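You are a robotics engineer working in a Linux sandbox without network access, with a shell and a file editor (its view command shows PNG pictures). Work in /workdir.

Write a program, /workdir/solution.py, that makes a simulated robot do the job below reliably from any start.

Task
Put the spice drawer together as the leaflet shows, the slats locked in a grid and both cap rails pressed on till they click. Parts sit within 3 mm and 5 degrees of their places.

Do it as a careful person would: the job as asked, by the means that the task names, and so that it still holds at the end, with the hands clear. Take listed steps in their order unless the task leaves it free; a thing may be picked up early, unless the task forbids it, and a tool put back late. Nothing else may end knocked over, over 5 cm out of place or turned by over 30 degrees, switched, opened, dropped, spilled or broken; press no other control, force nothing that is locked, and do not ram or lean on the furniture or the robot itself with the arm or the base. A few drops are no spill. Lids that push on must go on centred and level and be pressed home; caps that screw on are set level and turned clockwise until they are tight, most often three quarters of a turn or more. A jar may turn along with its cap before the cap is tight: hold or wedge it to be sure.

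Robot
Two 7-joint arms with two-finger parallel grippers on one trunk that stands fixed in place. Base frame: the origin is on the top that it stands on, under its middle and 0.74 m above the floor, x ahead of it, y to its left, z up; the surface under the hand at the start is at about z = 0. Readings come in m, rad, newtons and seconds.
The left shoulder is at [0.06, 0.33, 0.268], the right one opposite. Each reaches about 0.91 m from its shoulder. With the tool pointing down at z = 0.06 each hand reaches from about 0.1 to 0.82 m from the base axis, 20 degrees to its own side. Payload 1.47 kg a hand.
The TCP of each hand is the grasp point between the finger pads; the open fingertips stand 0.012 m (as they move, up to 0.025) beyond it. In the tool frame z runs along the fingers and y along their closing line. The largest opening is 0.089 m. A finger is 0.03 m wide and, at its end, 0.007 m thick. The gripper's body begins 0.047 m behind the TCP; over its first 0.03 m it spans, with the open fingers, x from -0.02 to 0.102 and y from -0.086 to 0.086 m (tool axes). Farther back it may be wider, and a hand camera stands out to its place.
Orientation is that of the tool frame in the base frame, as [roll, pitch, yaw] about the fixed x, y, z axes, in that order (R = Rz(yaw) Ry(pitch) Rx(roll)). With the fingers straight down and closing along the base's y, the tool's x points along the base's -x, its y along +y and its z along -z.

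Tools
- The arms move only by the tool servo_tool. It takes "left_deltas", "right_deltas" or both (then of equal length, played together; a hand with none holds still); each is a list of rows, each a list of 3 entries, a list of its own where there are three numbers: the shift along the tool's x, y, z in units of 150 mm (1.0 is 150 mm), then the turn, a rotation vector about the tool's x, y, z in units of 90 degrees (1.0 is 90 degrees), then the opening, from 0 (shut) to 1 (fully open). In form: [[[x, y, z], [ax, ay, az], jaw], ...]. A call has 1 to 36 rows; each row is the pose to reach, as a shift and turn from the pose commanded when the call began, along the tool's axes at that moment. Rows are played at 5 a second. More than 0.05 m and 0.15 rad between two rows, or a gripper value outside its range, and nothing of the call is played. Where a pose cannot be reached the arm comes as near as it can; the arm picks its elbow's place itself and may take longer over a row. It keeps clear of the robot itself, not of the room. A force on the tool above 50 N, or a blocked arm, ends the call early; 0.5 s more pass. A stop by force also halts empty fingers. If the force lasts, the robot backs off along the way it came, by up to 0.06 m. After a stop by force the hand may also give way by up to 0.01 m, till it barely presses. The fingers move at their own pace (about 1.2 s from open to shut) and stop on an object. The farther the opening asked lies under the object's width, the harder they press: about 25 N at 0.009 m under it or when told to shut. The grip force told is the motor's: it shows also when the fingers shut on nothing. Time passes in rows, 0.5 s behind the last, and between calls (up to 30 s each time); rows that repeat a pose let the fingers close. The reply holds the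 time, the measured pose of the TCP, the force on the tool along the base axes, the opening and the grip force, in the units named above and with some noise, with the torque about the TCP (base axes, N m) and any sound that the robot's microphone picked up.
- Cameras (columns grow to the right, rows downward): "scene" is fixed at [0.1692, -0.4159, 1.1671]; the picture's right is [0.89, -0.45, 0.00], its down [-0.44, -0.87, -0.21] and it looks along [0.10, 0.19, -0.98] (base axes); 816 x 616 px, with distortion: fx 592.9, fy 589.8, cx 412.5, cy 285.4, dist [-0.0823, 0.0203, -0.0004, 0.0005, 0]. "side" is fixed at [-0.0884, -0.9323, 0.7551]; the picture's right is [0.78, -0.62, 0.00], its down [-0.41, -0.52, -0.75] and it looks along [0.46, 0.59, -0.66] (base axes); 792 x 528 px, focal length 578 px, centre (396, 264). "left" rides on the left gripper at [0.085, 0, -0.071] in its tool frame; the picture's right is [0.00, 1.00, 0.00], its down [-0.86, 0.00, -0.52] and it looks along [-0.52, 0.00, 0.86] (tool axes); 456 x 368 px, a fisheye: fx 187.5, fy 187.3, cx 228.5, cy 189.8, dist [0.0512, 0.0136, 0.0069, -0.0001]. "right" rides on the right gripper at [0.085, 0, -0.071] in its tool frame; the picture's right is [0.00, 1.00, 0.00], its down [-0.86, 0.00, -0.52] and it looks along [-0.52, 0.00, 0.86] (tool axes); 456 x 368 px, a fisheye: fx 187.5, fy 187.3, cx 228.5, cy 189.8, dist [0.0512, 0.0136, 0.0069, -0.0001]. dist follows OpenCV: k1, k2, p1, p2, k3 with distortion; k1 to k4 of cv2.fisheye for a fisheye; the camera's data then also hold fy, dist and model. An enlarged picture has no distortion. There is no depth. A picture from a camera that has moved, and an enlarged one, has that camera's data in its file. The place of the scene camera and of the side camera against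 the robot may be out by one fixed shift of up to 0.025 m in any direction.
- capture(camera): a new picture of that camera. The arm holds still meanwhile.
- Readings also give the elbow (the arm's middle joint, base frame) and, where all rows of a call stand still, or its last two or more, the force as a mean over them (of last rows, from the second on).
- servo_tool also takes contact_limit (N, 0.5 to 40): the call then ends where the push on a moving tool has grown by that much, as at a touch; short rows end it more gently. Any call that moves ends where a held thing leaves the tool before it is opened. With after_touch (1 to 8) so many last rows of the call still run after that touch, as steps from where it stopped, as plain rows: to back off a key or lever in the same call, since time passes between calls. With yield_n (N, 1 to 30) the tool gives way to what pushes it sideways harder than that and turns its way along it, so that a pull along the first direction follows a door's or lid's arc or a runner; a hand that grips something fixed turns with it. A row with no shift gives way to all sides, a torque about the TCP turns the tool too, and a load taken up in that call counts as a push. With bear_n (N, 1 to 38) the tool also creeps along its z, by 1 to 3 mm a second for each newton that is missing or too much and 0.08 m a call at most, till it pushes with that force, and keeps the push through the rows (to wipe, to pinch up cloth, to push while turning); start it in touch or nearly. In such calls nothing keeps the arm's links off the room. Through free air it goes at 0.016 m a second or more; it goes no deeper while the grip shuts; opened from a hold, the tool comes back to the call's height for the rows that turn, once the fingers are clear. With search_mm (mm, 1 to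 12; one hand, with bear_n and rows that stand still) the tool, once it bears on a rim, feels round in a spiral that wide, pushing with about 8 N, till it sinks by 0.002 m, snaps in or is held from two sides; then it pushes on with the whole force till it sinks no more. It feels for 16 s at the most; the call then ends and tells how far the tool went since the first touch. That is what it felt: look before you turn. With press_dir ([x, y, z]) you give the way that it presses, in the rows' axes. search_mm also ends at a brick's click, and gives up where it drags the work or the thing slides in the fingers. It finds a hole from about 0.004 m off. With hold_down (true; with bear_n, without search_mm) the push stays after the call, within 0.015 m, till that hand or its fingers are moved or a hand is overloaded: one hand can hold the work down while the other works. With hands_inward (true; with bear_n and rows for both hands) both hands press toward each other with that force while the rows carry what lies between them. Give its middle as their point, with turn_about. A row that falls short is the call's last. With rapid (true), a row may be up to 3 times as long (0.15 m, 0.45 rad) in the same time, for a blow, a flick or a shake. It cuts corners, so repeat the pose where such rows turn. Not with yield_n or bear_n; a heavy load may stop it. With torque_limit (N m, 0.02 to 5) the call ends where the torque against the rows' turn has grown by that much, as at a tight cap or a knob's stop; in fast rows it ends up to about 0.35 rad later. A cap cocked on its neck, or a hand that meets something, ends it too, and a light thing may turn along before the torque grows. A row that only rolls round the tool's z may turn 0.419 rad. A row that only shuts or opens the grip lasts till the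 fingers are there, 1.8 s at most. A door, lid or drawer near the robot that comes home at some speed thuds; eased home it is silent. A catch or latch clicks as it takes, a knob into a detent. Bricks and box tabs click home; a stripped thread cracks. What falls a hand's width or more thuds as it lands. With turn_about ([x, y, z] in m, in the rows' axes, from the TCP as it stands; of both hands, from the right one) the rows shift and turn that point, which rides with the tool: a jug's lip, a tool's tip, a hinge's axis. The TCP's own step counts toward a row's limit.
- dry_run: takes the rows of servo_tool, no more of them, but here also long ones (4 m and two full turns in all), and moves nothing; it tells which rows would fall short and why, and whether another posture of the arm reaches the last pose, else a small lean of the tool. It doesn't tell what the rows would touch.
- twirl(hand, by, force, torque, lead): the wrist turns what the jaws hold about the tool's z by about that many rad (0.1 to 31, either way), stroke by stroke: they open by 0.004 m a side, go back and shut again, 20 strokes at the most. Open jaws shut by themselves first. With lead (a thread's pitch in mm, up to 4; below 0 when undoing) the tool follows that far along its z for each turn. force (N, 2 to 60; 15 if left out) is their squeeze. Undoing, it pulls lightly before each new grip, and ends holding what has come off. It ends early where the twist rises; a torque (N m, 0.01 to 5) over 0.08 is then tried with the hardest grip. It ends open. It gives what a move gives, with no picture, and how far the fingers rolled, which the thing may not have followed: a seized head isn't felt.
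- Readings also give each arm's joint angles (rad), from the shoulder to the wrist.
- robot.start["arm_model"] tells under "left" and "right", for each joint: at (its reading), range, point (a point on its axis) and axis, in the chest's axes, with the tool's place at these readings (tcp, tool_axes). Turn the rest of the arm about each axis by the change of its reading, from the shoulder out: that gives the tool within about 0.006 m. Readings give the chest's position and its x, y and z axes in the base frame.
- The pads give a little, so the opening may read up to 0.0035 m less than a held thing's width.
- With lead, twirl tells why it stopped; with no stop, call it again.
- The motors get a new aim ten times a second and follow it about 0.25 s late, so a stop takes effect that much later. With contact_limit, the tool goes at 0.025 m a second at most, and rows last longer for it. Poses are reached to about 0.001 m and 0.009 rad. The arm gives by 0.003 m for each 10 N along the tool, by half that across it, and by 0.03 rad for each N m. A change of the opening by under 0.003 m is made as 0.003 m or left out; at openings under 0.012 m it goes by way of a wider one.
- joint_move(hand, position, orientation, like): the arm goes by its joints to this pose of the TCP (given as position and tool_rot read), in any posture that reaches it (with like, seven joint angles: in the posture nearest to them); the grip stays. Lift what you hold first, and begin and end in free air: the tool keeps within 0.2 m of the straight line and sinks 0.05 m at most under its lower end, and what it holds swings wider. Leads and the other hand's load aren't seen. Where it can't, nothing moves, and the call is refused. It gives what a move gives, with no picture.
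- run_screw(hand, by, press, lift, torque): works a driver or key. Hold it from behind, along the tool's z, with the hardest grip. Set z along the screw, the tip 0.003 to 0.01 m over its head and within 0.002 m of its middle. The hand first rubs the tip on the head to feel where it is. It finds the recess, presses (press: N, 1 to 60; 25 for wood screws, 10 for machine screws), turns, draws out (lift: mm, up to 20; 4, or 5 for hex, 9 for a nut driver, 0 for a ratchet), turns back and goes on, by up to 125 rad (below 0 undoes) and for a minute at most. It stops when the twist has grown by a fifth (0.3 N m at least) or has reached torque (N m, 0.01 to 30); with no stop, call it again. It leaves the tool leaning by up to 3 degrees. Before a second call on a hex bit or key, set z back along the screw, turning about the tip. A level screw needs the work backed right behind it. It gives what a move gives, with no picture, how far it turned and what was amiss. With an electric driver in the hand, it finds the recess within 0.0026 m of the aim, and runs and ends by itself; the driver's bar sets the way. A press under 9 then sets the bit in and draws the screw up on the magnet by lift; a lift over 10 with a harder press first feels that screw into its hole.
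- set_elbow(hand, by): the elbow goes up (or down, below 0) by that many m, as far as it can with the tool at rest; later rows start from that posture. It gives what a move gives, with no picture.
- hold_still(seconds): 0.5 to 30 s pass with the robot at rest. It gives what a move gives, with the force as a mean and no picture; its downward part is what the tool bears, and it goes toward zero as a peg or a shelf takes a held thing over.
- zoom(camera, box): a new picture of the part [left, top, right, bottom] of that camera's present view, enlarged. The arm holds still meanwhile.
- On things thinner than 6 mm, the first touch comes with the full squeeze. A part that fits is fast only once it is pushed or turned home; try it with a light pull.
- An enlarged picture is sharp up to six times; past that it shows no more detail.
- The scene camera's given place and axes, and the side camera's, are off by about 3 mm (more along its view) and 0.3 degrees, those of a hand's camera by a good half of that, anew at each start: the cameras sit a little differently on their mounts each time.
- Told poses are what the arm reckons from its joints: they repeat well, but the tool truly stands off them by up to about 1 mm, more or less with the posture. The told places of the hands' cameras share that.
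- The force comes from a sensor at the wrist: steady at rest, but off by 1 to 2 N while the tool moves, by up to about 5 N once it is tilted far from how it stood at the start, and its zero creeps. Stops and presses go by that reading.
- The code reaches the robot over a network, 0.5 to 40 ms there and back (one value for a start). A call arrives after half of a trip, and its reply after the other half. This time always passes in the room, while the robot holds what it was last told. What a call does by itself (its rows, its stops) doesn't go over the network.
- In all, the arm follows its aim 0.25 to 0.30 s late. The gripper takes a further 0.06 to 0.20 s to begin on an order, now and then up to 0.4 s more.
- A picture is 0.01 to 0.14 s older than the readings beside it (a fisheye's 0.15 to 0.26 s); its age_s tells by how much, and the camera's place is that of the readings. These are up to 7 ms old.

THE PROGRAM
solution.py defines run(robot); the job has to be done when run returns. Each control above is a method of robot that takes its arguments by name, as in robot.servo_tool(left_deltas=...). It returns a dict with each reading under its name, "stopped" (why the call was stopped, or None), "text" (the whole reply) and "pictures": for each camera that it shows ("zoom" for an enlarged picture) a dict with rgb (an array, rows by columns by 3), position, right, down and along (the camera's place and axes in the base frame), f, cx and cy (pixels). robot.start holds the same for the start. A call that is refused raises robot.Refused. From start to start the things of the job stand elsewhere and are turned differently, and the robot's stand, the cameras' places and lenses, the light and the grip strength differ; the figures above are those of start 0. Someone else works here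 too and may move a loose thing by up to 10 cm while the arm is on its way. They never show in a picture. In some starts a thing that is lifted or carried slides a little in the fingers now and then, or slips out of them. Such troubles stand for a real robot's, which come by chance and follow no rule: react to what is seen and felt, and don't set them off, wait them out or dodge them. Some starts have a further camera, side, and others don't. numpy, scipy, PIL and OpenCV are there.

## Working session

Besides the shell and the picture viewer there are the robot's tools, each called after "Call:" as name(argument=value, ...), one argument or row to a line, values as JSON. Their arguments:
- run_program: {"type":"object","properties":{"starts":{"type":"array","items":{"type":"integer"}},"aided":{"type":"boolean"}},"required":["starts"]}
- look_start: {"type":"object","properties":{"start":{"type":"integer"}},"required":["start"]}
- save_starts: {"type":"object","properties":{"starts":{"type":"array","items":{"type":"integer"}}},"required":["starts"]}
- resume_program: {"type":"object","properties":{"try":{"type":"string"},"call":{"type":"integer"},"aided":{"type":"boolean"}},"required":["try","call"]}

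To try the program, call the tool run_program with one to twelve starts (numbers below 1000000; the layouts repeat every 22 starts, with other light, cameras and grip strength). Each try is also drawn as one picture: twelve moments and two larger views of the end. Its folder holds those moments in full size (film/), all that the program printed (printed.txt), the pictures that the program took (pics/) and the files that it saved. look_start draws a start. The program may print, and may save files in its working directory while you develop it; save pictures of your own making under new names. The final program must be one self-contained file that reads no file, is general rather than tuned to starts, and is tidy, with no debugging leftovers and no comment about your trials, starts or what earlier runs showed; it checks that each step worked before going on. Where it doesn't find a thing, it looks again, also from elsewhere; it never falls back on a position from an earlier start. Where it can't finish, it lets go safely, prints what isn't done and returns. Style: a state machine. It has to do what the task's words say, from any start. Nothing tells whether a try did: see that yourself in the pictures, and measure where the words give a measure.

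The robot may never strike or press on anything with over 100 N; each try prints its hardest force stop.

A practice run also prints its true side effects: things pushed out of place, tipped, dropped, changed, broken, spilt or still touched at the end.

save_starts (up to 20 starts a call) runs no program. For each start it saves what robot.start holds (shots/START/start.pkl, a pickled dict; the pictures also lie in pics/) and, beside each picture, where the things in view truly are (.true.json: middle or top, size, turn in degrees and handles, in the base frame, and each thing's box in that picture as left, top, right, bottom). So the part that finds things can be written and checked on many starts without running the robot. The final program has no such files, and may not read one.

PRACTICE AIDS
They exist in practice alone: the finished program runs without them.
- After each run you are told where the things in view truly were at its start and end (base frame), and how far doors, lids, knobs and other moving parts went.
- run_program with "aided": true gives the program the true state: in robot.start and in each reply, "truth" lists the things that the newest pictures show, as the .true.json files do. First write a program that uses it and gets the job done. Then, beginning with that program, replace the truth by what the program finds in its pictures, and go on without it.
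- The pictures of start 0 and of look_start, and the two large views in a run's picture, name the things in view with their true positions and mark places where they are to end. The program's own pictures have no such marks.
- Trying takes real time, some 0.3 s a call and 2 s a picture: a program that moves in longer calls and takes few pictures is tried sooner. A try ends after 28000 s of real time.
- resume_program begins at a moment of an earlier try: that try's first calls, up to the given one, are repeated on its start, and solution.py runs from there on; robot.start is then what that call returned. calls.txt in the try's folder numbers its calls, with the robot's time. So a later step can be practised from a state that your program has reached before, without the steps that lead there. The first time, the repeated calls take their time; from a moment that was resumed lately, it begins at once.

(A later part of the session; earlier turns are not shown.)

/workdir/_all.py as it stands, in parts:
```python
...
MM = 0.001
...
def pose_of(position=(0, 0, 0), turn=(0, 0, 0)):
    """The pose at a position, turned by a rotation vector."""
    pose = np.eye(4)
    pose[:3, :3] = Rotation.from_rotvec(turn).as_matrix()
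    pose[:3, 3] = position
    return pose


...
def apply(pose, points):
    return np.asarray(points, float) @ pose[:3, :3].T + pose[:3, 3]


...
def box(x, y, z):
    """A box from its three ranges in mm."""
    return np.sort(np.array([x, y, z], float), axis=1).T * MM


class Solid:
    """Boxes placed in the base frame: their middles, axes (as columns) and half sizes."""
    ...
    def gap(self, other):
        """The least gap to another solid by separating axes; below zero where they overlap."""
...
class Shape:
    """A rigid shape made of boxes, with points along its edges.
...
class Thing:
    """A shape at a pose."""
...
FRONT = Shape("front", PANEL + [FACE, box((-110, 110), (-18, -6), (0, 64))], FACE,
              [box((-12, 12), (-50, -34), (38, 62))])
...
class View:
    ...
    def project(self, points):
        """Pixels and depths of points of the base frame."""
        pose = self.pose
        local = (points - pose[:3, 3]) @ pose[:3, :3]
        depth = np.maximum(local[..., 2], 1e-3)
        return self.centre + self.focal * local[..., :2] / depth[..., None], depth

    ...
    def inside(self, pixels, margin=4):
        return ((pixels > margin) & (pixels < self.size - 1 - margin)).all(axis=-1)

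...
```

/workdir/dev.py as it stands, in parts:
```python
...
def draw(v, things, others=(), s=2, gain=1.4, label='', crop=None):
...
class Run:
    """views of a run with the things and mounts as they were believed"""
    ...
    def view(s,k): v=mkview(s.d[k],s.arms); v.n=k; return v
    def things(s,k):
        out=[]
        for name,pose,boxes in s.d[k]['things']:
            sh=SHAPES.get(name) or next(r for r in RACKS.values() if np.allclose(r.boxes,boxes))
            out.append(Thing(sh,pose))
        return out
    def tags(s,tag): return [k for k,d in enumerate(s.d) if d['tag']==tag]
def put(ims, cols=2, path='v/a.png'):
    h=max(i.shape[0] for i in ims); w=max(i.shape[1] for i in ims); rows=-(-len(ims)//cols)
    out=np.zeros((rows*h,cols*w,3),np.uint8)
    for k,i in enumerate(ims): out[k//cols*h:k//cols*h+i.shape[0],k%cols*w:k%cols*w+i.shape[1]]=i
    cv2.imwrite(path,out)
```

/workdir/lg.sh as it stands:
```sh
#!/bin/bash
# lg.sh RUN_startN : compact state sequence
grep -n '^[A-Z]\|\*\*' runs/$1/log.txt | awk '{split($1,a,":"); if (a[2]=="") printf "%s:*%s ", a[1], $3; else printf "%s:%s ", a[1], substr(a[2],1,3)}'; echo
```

Call:
run_program(
  starts=[5,15,23,24,26,28],
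)

```text
start 5: the program ran to its end; ended at 587 s after 260 calls; force stops 0; side effects: none; picture: runs/017_start5/film.png
truly, at the start (base frame, m): drawer back panel middle [0.33, 0.025, 0.04], turned -180.0 degrees; spice drawer front middle [0.33, -0.499, 0.055], turned 0.0 degrees; short divider slat middle [0.33, 0.078, 0.032], turned 0.0 degrees; short divider slat middle [0.33, 0.126, 0.032], turned 0.0 degrees; short divider slat middle [0.33, 0.174, 0.032], turned 0.0 degrees; long divider slat middle [0.33, -0.385, 0.032], turned 0.0 degrees; long divider slat middle [0.33, -0.433, 0.032], turned 0.0 degrees; cap rail middle [0.329, 0.277, 0.007], turned 110.0 degrees; cap rail middle [0.31, -0.653, 0.007], turned 60.0 degrees; drawer frame middle [0.315, -0.18, 0.046], turned -90.0 degrees; drawer leaflet middle [0.592, -0.202, 0.133], turned -87.0 degrees
truly, at the end (base frame, m): drawer back panel middle [0.419, -0.181, 0.043], turned 90.0 degrees; spice drawer front middle [0.331, -0.468, 0.049], turned 0.0 degrees; short divider slat middle [0.33, 0.078, 0.032], turned 0.0 degrees; short divider slat middle [0.33, 0.126, 0.032], turned 0.0 degrees; short divider slat middle [0.33, 0.174, 0.032], turned 0.0 degrees; long divider slat middle [0.33, -0.385, 0.032], turned 0.0 degrees; long divider slat middle [0.33, -0.431, 0.032], turned 0.0 degrees; cap rail middle [0.329, 0.277, 0.007], turned 110.0 degrees; cap rail middle [0.31, -0.653, 0.007], turned 60.0 degrees
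Not done: the front, the right short slat, the middle short slat, the left short slat, the far long slat, the near long slat, the right cap rail, the left cap rail
extra {'choose': -8, 'locate': -7, 'pick': -7, 'align': -7, 'insert': -8, 'verify': -8, 'DROPPED': 1, 'search': 6} t=587 cpu=126

start 15: the program ran to its end; ended at 736 s after 398 calls; force stops 0; side effects: none; picture: runs/017_start15/film.png
truly, at the start (base frame, m): drawer back panel middle [0.33, 0.025, 0.04], turned -180.0 degrees; spice drawer front middle [0.33, -0.499, 0.055], turned 0.0 degrees; short divider slat middle [0.33, 0.078, 0.032], turned 0.0 degrees; short divider slat middle [0.33, 0.126, 0.032], turned 0.0 degrees; short divider slat middle [0.33, 0.174, 0.032], turned 0.0 degrees; long divider slat middle [0.33, -0.385, 0.032], turned 0.0 degrees; long divider slat middle [0.33, -0.433, 0.032], turned 0.0 degrees; cap rail middle [0.281, 0.296, 0.007], turned -101.0 degrees; cap rail middle [0.354, -0.646, 0.007], turned 116.0 degrees; drawer leaflet middle [0.614, -0.166, 0.133], turned -89.0 degrees; drawer frame middle [0.315, -0.18, 0.046], turned -90.0 degrees
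truly, at the end (base frame, m): drawer back panel middle [0.42, -0.18, 0.043], turned 90.0 degrees; spice drawer front middle [0.189, -0.179, 0.058], turned -90.0 degrees; short divider slat middle [0.315, -0.247, 0.035], turned 0.0 degrees; short divider slat middle [0.315, -0.18, 0.035], turned 0.0 degrees; short divider slat middle [0.315, -0.113, 0.035], turned 0.0 degrees; long divider slat middle [0.349, -0.18, 0.035], turned 90.0 degrees; long divider slat middle [0.282, -0.18, 0.035], turned 90.0 degrees; cap rail middle [0.315, -0.042, 0.086], turned -90.0 degrees; cap rail middle [0.315, -0.318, 0.086], turned 90.0 degrees
The drawer is assembled.
extra {} t=736 cpu=61

start 23: the program ran to its end; ended at 584 s after 259 calls; force stops 0; side effects: none; picture: runs/017_start23/film.png
truly, at the start (base frame, m): drawer back panel middle [0.33, 0.025, 0.04], turned -180.0 degrees; spice drawer front middle [0.33, -0.499, 0.055], turned 0.0 degrees; short divider slat middle [0.33, 0.078, 0.032], turned 0.0 degrees; short divider slat middle [0.33, 0.126, 0.032], turned 0.0 degrees; short divider slat middle [0.33, 0.174, 0.032], turned 0.0 degrees; long divider slat middle [0.33, -0.385, 0.032], turned 0.0 degrees; long divider slat middle [0.33, -0.433, 0.032], turned 0.0 degrees; cap rail middle [0.319, 0.259, 0.007], turned -79.0 degrees; cap rail middle [0.362, -0.668, 0.007], turned -79.0 degrees; drawer leaflet middle [0.579, -0.139, 0.133], turned -90.0 degrees; drawer frame middle [0.315, -0.18, 0.046], turned -90.0 degrees
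truly, at the end (base frame, m): drawer back panel middle [0.419, -0.181, 0.043], turned 90.0 degrees; spice drawer front middle [0.331, -0.519, 0.028], turned -1.0 degrees; short divider slat middle [0.33, 0.078, 0.032], turned 0.0 degrees; short divider slat middle [0.33, 0.126, 0.032], turned 0.0 degrees; short divider slat middle [0.33, 0.174, 0.032], turned 0.0 degrees; long divider slat middle [0.33, -0.385, 0.032], turned 0.0 degrees; long divider slat middle [0.33, -0.433, 0.032], turned 0.0 degrees; cap rail middle [0.319, 0.259, 0.007], turned -79.0 degrees; cap rail middle [0.362, -0.668, 0.007], turned -79.0 degrees
Not done: the front, the right short slat, the middle short slat, the left short slat, the far long slat, the near long slat, the right cap rail, the left cap rail
extra {'choose': -8, 'locate': -7, 'pick': -7, 'align': -8, 'insert': -8, 'verify': -8, 'DROPPED': 1, 'search': 6} t=584 cpu=130

start 24: the program ran to its end; ended at 727 s after 398 calls; force stops 0; side effects: none; picture: runs/017_start24/film.png
truly, at the start (base frame, m): drawer back panel middle [0.33, 0.025, 0.04], turned -180.0 degrees; spice drawer front middle [0.33, -0.499, 0.055], turned 0.0 degrees; short divider slat middle [0.33, 0.078, 0.032], turned 0.0 degrees; short divider slat middle [0.33, 0.126, 0.032], turned 0.0 degrees; short divider slat middle [0.33, 0.174, 0.032], turned 0.0 degrees; long divider slat middle [0.33, -0.385, 0.032], turned 0.0 degrees; long divider slat middle [0.33, -0.433, 0.032], turned 0.0 degrees; cap rail middle [0.262, 0.3, 0.007], turned -105.0 degrees; cap rail middle [0.255, -0.632, 0.007], turned -112.0 degrees; drawer leaflet middle [0.585, -0.238, 0.133], turned -91.0 degrees; drawer frame middle [0.315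, -0.18, 0.046], turned -90.0 degrees
truly, at the end (base frame, m): drawer back panel middle [0.42, -0.181, 0.043], turned 90.0 degrees; spice drawer front middle [0.189, -0.181, 0.058], turned -90.0 degrees; short divider slat middle [0.315, -0.248, 0.035], turned 0.0 degrees; short divider slat middle [0.315, -0.181, 0.035], turned 0.0 degrees; short divider slat middle [0.315, -0.114, 0.035], turned 0.0 degrees; long divider slat middle [0.349, -0.181, 0.035], turned 90.0 degrees; long divider slat middle [0.282, -0.18, 0.035], turned 90.0 degrees; cap rail middle [0.315, -0.042, 0.086], turned -90.0 degrees; cap rail middle [0.316, -0.318, 0.086], turned -90.0 degrees
The drawer is assembled.
extra {} t=727 cpu=48

start 26: the program ran to its end; ended at 732 s after 398 calls; force stops 0; side effects: none; picture: runs/017_start26/film.png
truly, at the start (base frame, m): drawer back panel middle [0.33, 0.025, 0.04], turned -180.0 degrees; spice drawer front middle [0.33, -0.499, 0.055], turned 0.0 degrees; short divider slat middle [0.33, 0.078, 0.032], turned 0.0 degrees; short divider slat middle [0.33, 0.126, 0.032], turned 0.0 degrees; short divider slat middle [0.33, 0.174, 0.032], turned 0.0 degrees; long divider slat middle [0.33, -0.385, 0.032], turned 0.0 degrees; long divider slat middle [0.33, -0.433, 0.032], turned 0.0 degrees; cap rail middle [0.291, 0.315, 0.007], turned 123.0 degrees; cap rail middle [0.414, -0.619, 0.007], turned 93.0 degrees; drawer frame middle [0.315, -0.18, 0.046], turned -90.0 degrees; drawer leaflet middle [0.59, -0.154, 0.133], turned -93.0 degrees
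truly, at the end (base frame, m): drawer back panel middle [0.419, -0.18, 0.043], turned 90.0 degrees; spice drawer front middle [0.188, -0.18, 0.058], turned -90.0 degrees; short divider slat middle [0.315, -0.247, 0.035], turned 0.0 degrees; short divider slat middle [0.315, -0.18, 0.035], turned 0.0 degrees; short divider slat middle [0.315, -0.113, 0.035], turned 0.0 degrees; long divider slat middle [0.348, -0.18, 0.035], turned 90.0 degrees; long divider slat middle [0.282, -0.18, 0.035], turned 90.0 degrees; cap rail middle [0.315, -0.042, 0.086], turned 90.0 degrees; cap rail middle [0.315, -0.318, 0.086], turned 90.0 degrees
The drawer is assembled.
extra {} t=732 cpu=121

start 28: the program ran to its end; ended at 724 s after 394 calls; force stops 0; side effects: none; picture: runs/017_start28/film.png
truly, at the start (base frame, m): drawer back panel middle [0.33, 0.025, 0.04], turned -180.0 degrees; spice drawer front middle [0.33, -0.499, 0.055], turned 0.0 degrees; short divider slat middle [0.33, 0.078, 0.032], turned 0.0 degrees; short divider slat middle [0.33, 0.126, 0.032], turned 0.0 degrees; short divider slat middle [0.33, 0.174, 0.032], turned 0.0 degrees; long divider slat middle [0.33, -0.385, 0.032], turned 0.0 degrees; long divider slat middle [0.33, -0.433, 0.032], turned 0.0 degrees; cap rail middle [0.383, 0.297, 0.007], turned 116.0 degrees; cap rail middle [0.316, -0.663, 0.007], turned -70.0 degrees; drawer leaflet middle [0.605, -0.185, 0.133], turned -87.0 degrees; drawer frame middle [0.315, -0.18, 0.046], turned -90.0 degrees
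truly, at the end (base frame, m): drawer back panel middle [0.419, -0.182, 0.043], turned 90.0 degrees; spice drawer front middle [0.188, -0.179, 0.058], turned -90.0 degrees; short divider slat middle [0.315, -0.247, 0.035], turned -1.0 degrees; short divider slat middle [0.315, -0.18, 0.035], turned -1.0 degrees; short divider slat middle [0.315, -0.113, 0.035], turned -1.0 degrees; long divider slat middle [0.348, -0.18, 0.035], turned 90.0 degrees; long divider slat middle [0.281, -0.18, 0.035], turned 90.0 degrees; cap rail middle [0.315, -0.042, 0.086], turned 90.0 degrees; cap rail middle [0.314, -0.318, 0.086], turned -90.0 degrees
The drawer is assembled.
extra {} t=724 cpu=146
```

```bash
cd /workdir && for s in 5 23; do ./lg.sh 017_start$s; grep -n -A22 'CHOOSE \[the front' runs/017_start$s/log.txt | cut -c1-230; done
```

```text
1:SUR 3:CAL 5:IDE 18:CHO 19:LOC 21:PIC 23:ALI 26:INS 41:VER 45:CHO 46:LOC 48:PIC 50:ALI 52:*Dropped 53:SEA 77:SEA 95:SEA 119:SEA 143:SEA 163:SEA 183:FIN 
45:CHOOSE [the front] call 89 t=201 cpu=27
46-LOCATE [the front] call 89 t=201 cpu=27
47-    fit front v27-27 (330.4 -476.4 4.2 | -0.27 -0.16 0.16) step [-0.7 -0.  -0.6  0.2 -1.7 -0.7] sup 0.84 end 0.60 n 404 ev 199
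48-PICK [the front] call 95 t=217 cpu=28
49-    grasp right q 0 along 0 open 40 w 15.9 (0.0 -26.0 98.4 | 180.00 0.00 -0.00)
50-ALIGN [the front] call 101 t=227 cpu=28
51-    ! right stopped in row 4 (right hand): the held thing left the tool; the commanded pose is now the measured one
52-    ** Dropped ['(280.3 559.8 329.7 | -179.68 0.17 0.00)', '(329.9 -501.3 193.8 | 179.74 -0.17 0.11)']
53-SEARCH [the front] call 102 t=229 cpu=28
54-    fit frame v28-34 (314.6 -180.4 0.0 | -0.00 -0.00 0.22) step [-1.   0.6  0.  -0.  -0.   2.3] sup 0.61 end 0.57 n 2281 ev 602
55-    fit front v28-34 (221.2 -186.0 10.3 | 7.21 -0.01 -89.74) step [  5.3   5.4  -0.9 125.9  -0.2   0.7] sup 0.17 end 0.16 n 2813 ev -504
56-    fit front v28-34 (329.7 -481.9 10.0 | 1.42 -0.84 0.01) step [ -2.1  -7.    4.6  29.6 -13.5  -3.1] sup 0.17 end 0.10 n 3648 ev -668
57-    fit front v28-34 (333.9 -419.3 32.1 | -91.23 1.30 -179.93) step [ -1.5  -5.   -0.4  13.1  -7.8 -27.6] sup 0.49 end 0.23 n 1947 ev 274
58-    fit front v28-34 (332.2 -419.4 33.1 | -91.25 0.40 -179.85) step [ -0.7  -1.    0.1  -0.4  -1.  -15.7] sup 0.50 end 0.22 n 1947 ev 291
59-    fit front v28-34 (331.5 -413.2 30.6 | -102.12 -0.04 -179.80) step [   5.2   -2.7   -2.6 -176.6   -2.1   -1. ] sup 0.53 end 0.27 n 1797 ev 327
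60-    fit front v28-34 (331.7 -413.2 30.4 | -102.15 -0.20 -179.82) step [ 5.8  0.2  0.1 -0.5  0.9 -2.6] sup 0.53 end 0.27 n 1795 ev 329
61-    fit front v28-34 (331.2 -412.9 32.9 | -103.10 0.09 -179.78) step [   2.2    9.4   -4.  -193.8  -15.2   -0.4] sup 0.54 end 0.30 n 1796 ev 338
62-    fit front v28-34 (331.1 -412.9 47.3 | -112.45 0.19 -179.86) step [   2.2   -5.6   -0.3 -163.2    0.7    2. ] sup 0.79 end 0.80 n 1997 ev 874
63-    fit front v28-34 (329.7 -419.4 33.6 | -91.23 0.53 -179.85) step [ -2.6   5.2  -1.5  13.7   9.6 -18.2] sup 0.50 end 0.22 n 1947 ev 287
64-    fit front v28-34 (332.2 -419.4 33.2 | -91.25 0.15 -179.83) step [-0.7  0.5 -0.  -0.3 -0.3 -6.7] sup 0.50 end 0.22 n 1947 ev 294
65-    fit front v28-34 (330.9 -414.3 23.5 | -99.24 0.30 -179.85) step [  -2.4   -7.3   -1.  -196.2    4.2  -20. ] sup 0.55 end 0.21 n 1843 ev 361
66-    fit front v28-34 (331.7 -414.1 25.1 | -99.98 -0.17 -179.83) step [  5.1  -0.9  -0.2 -12.9   1.1  -8. ] sup 0.55 end 0.22 n 1846 ev 373
67-    fit front v28-34 (318.6 -420.0 63.1 | 93.48 -0.27 0.23) step [ -5.2  -2.2  -0.7 -44.    1.1   4.7] sup 0.35 end 0.12 n 4149 ev 8
1:SUR 3:CAL 5:IDE 23:CHO 24:LOC 26:PIC 28:ALI 31:INS 46:VER 50:CHO 51:LOC 53:PIC 55:*Dropped 57:SEA 72:SEA 89:SEA 106:SEA 120:SEA 134:SEA 150:FIN 
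50:CHOOSE [the front] call 89 t=204 cpu=32
51-LOCATE [the front] call 89 t=204 cpu=32
52-    fit front v27-27 (329.5 -476.0 4.2 | -0.11 -0.02 0.11) step [-0.9 -0.1  0.1 -1.  -0.2  0.3] sup 0.80 end 0.48 n 405 ev 180
53-PICK [the front] call 95 t=220 cpu=33
54-    ! right stopped in row 6 (right hand): the held thing left the tool; the commanded pose is now the measured one
55-    ** Dropped ['(280.1 559.6 329.4 | 179.97 0.11 0.00)', '(329.6 -501.2 133.0 | -179.98 -0.17 0.11)']
56-    grasp right q 0 along 0 open 40 w 0.0 (0.0 -26.0 98.4 | 180.00 0.00 -0.00)
57-SEARCH [the front] call 101 t=229 cpu=33
58-    fit frame v28-34 (314.3 -180.0 0.0 | -0.00 0.00 0.18) step [-1.4 -0.   0.  -0.   0.   2.2] sup 0.56 end 0.54 n 2290 ev 472
59-    fit front v28-34 (215.2 -177.4 7.3 | 2.45 0.81 -89.44) step [-2.1  3.8 -1.7 42.6 14.3  6.4] sup 0.19 end 0.18 n 2660 ev -429
60-    fit front v28-34 (336.6 -465.8 2.8 | 1.22 0.36 -0.77) step [  6.2   8.9  -1.8  22.2   6.2 -15.1] sup 0.16 end 0.15 n 3535 ev -672
61-    fit front v28-34 (332.1 -465.5 36.6 | 74.77 -0.10 -1.05) step [ -0.3  -0.6   0.  -21.5   0.    1.8] sup 0.71 end 0.77 n 4097 ev 1485
62-    fit front v28-34 (332.1 -465.5 36.5 | 74.71 -0.10 -1.05) step [-0.3  2.9 -0.2 47.3 -0.   1.8] sup 0.71 end 0.77 n 4097 ev 1486
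63-    fit front v28-34 (332.0 -467.2 39.5 | 79.01 -0.11 -1.04) step [  0.8  -5.4  -0.4 -87.1  -1.3   1.7] sup 0.67 end 0.71 n 4062 ev 1286
64-    fit front v28-34 (332.1 -467.2 39.3 | 78.92 0.09 -1.08) step [ -0.7   0.9  -0.3 -19.3   7.3  51.1] sup 0.67 end 0.71 n 4067 ev 1281
65-    fit front v28-34 (332.1 -467.2 39.4 | 78.98 0.09 -1.07) step [ -0.7  -2.6  -0.  -88.    9.2  50.9] sup 0.67 end 0.71 n 4062 ev 1282
66-    fit front v28-34 (332.0 -467.2 39.4 | 78.99 -0.32 -1.00) step [ -2.2  -2.3   0.6 -18.3 -15.9 -48.7] sup 0.66 end 0.71 n 4040 ev 1272
67-    fit front v28-34 (332.0 -465.5 36.5 | 74.69 -0.22 -1.04) step [  2.   -0.5  -0.3  47.   14.  -43.2] sup 0.71 end 0.77 n 4096 ev 1482
68-    fit front v28-34 (332.1 -465.5 36.6 | 74.77 -0.10 -1.05) step [  1.   -6.7  -2.2 -21.5   1.7   2.3] sup 0.71 end 0.77 n 4097 ev 1484
69-    fit front v28-34 (331.9 -466.7 36.9 | 77.13 4.06 -1.99) step [ -0.9   1.3   0.3 -49.7 -16.5  58.9] sup 0.54 end 0.51 n 4117 ev 775
70-    fit front v28-34 (332.1 -465.5 36.5 | 74.79 0.07 -1.07) step [ -0.4   2.1  -0.4 -41.4  -1.3  71.6] sup 0.71 end 0.76 n 4080 ev 1470
71-    fit front v28-34 (332.0 -465.5 36.5 | 74.68 -0.32 -1.03) step [ -1.8   2.5  -0.4  46.9  29.4 -85.1] sup 0.71 end 0.76 n 4096 ev 1474
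72-SEARCH [the front] call 121 t=262 cpu=47
```

View /workdir/runs/017_start5/film.png

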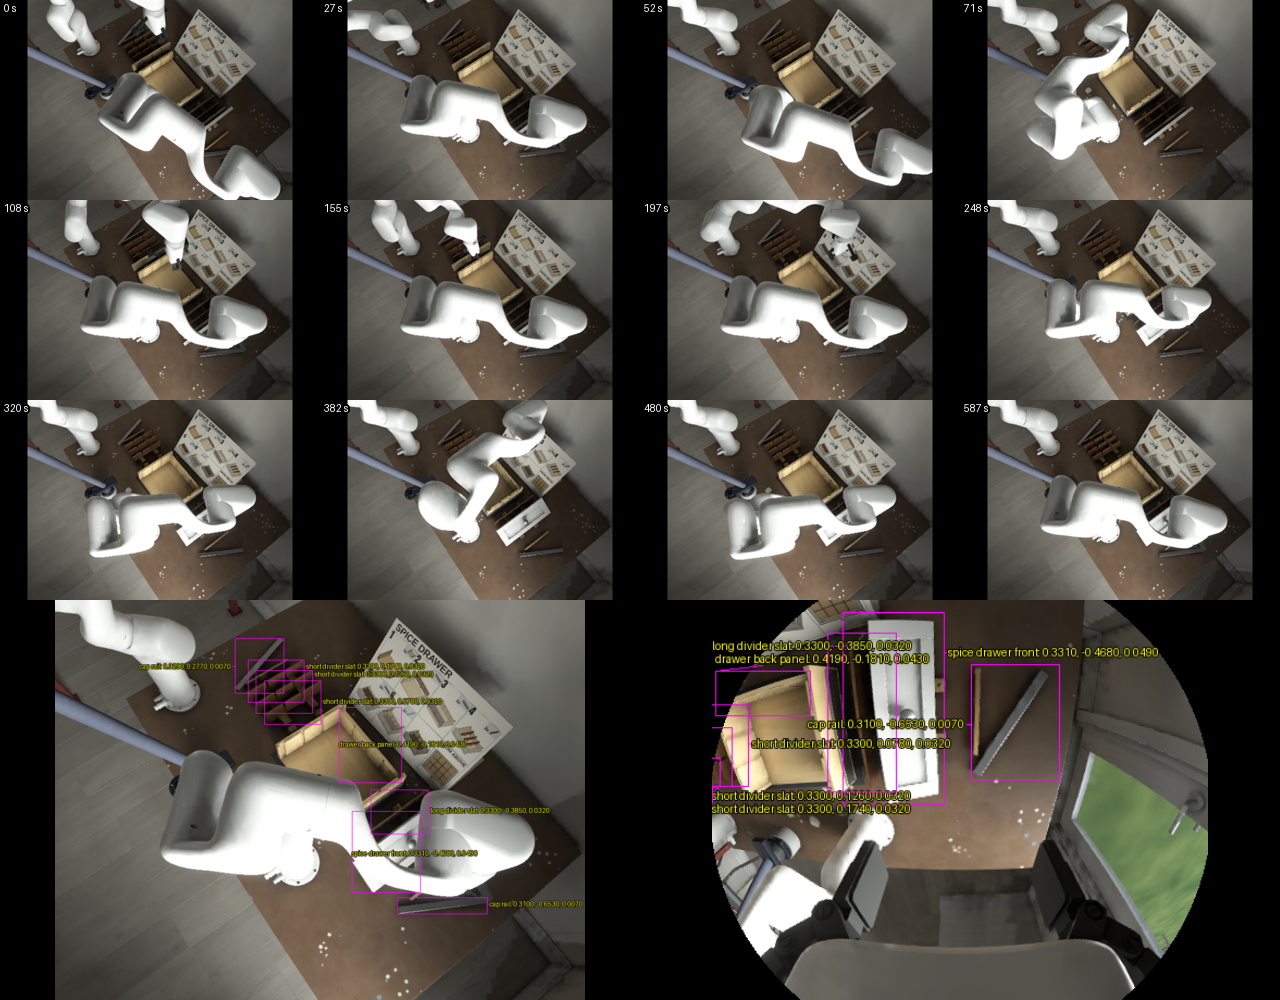

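```bash
cd /workdir && ls runs/017_start5 && sed -n 96,104p runs/017_start5/calls.txt | cut -c1-420; echo; sed -n 96,103p runs/017_start23/calls.txt | cut -c1-420; ./lg.sh 015_start5; grep -n -A8 'CHOOSE \[the front' runs/015_start5/log.txt | cut -c1-200
```

```text
calls.txt
data.pkl
film
film.png
log.txt
pics
printed.txt
solution.py
96 218.8 s servo_tool
97 221.6 s servo_tool
98 223.2 s servo_tool
99 224.3 s servo_tool
100 225.5 s servo_tool
101 227.3 s servo_tool
102 228.7 s servo_tool
103 229.5 s servo_tool
104 230.7 s servo_tool

96 221.4 s servo_tool
97 223.9 s servo_tool
98 225.3 s servo_tool
99 226.4 s servo_tool
100 227.6 s servo_tool
101 229.4 s servo_tool
102 230.2 s servo_tool
103 231.3 s servo_tool
1:SUR 3:CAL 5:IDE 27:SUR 28:IDE 37:SUR 38:IDE 47:CHO 48:LOC 50:PIC 52:ALI 55:INS 67:VER 71:CHO 72:LOC 74:PIC 76:ALI 79:INS 91:VER 95:CHO 96:LOC 98:PIC 100:ALI 103:INS 114:VER 118:CHO 119:LOC 121:PIC 123:ALI 126:INS 137:VER 141:CHO 142:SEA 152:SEA 162:SEA 172:SEA 182:SEA 192:SEA 202:FIN 
71:CHOOSE [the front] call 157 t=340 cpu=28
72-LOCATE [the front] call 157 t=340 cpu=28
73-    fit front v55-55 (330.3 -476.2 4.4 | -0.26 -0.16 0.18) step [-0.7  0.2 -0.5  0.7 -1.6 -0.4] sup 0.84 end 0.60 n 402
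74-PICK [the front] call 163 t=356 cpu=28
75-    grasp right q 0 along 0 open 40 w 15.9 (0.0 -26.0 98.4 | 180.00 0.00 -0.00)
76-ALIGN [the front] call 169 t=366 cpu=28
77-    fit drawer v56-57 (315.2 -180.0 -0.2 | 0.02 0.02 0.12) step [-0.4  0.8 -0.4  0.4  0.4  0.6] sup 0.62 end 0.56 n 973
78-    fit front v56-56 (230.7 -181.6 112.8 | -0.40 -0.34 -89.54) step [ 0.2  0.2 -2.1 -3.3 -2.1  3.3] sup 0.67 end 0.47 n 195
79-INSERT [the front] call 172 t=371 cpu=28
```

```bash
cd /workdir && python - <<'E'
from dev import *
ims=[]
for name,pose in (('017_start5',(331.1,-412.9,47.3,-112.45,0.19,-179.86)),('017_start23',(332.1,-465.5,36.6,74.77,-0.10,-1.05))):
    r=Run('runs/'+name); P=pose_of(np.array(pose[:3])*MM); P[:3,:3]=Rotation.from_euler('xyz',pose[3:],degrees=True).as_matrix()
    T=r.things(28); f=Thing(FRONT,P)
    print(name,[(t.shape.name,round(Solid(f.placed).gap(Solid(t.placed))*1000,1)) for t in T if Solid(f.placed).gap(Solid(t.placed))<0.01], apply(P,FRONT.corners)[:,2].min())
    for k in (28,30): ims.append(draw(r.view(k),[f],T,s=2,label=name+' %d'%k))
put(ims)
E
```

```text
017_start5 [('rack', np.float64(-5.2)), ('rack', np.float64(-1.9)), ('long slat', np.float64(-15.3))] 0.01457251292250103
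017_start23 [('rack', np.float64(-8.5))] -0.001682451560842367
```

View /workdir/v/a.png

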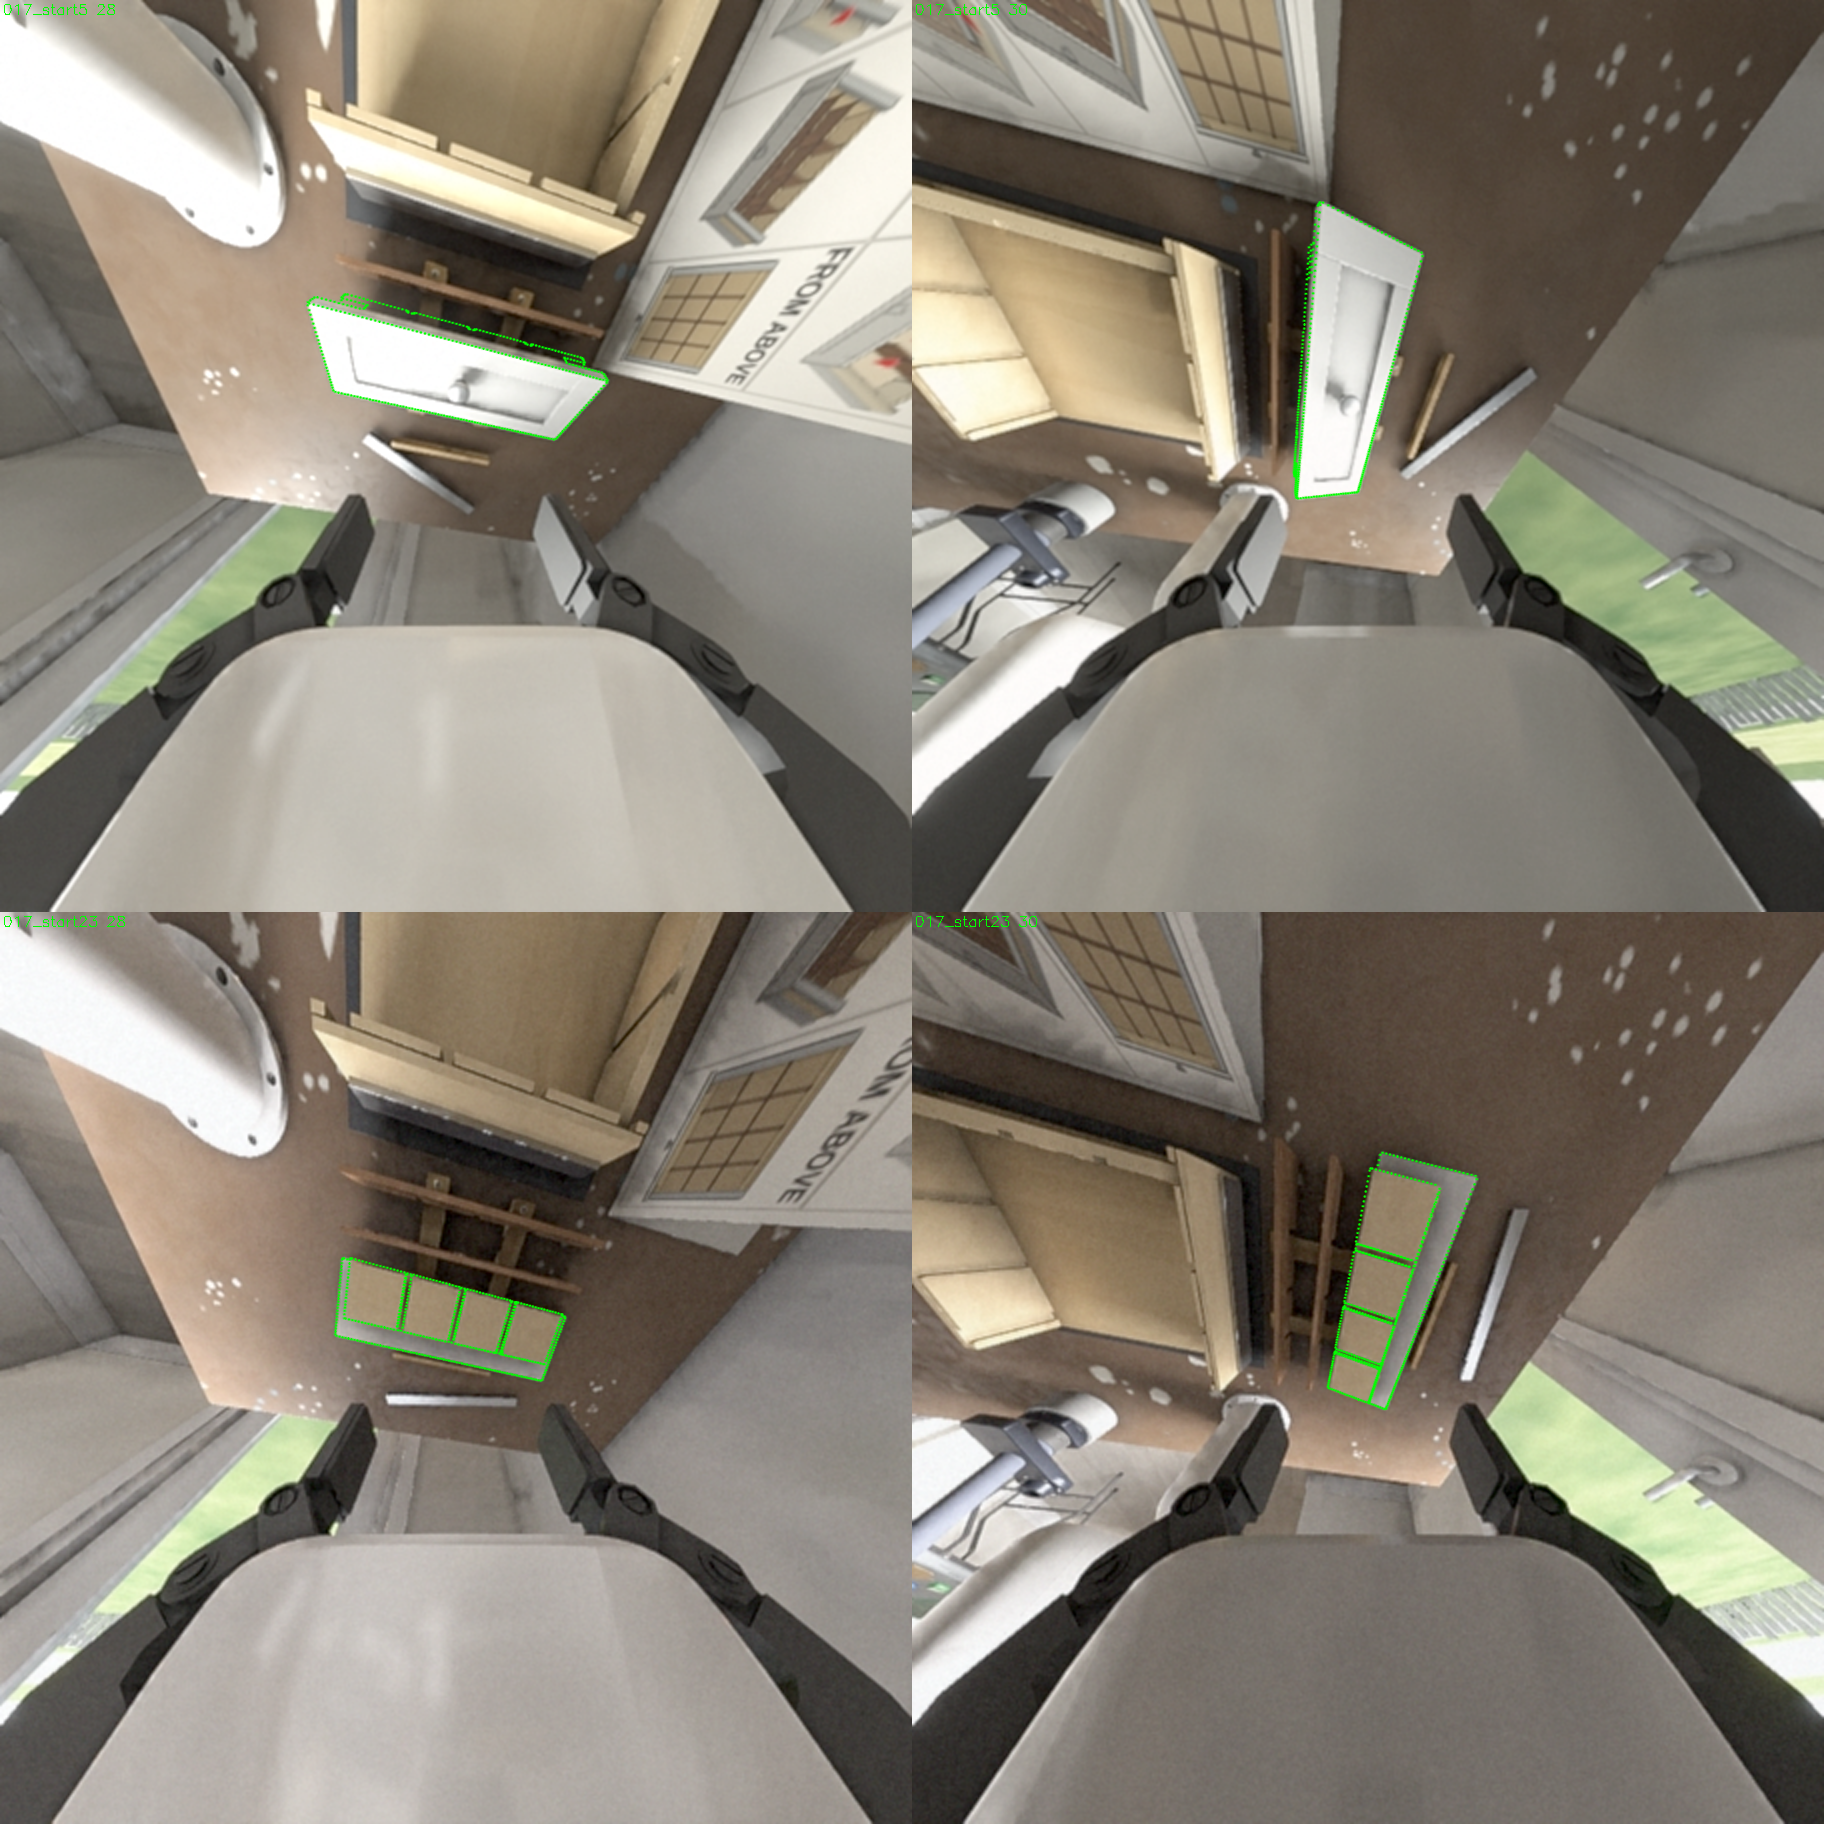

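```bash
cd /workdir && python - <<'E'
from dev import *
ims=[]
r=Run('runs/017_start5'); pose=(331.1,-412.9,47.3,-112.45,0.19,-179.86)
P=pose_of(np.array(pose[:3])*MM); P[:3,:3]=Rotation.from_euler('xyz',pose[3:],degrees=True).as_matrix()
KN=Shape('k',[box((-12,12),(-50,-34),(38,62))],box((-12,12),(-50,-34),(38,62)),spacing=2)
def crop(v,P,label):
    c=v.project(apply(P,[(0,-0.042,0.05)]))[0][0]; d=v.project(apply(P,[(0,-0.042,0.05)]))[1][0]
    h=int(0.035*v.focal/d); s=max(1,int(150/h))
    if not v.inside(c,h): return
    im=draw(v,[Thing(KN,P)],s=s,gain=0.8,crop=(int(c[0]-h),int(c[1]-h),int(c[0]+h),int(c[1]+h)))
    im=cv2.resize(im,(300,300)); cv2.putText(im,label,(2,14),0,0.5,(0,0,255),1); ims.append(im)
for k in range(28,42): crop(r.view(k),P,str(k))
r=Run('runs/017_start15')
for k in r.tags('verify')[2:4]+r.tags('inspect')+r.tags('align')[4:8]:
    f=[t for t in r.things(k) if t.shape is FRONT][0]; crop(r.view(k),f.pose,'b%d'%k)
put(ims,5)
E
```

```text
(no output)
```

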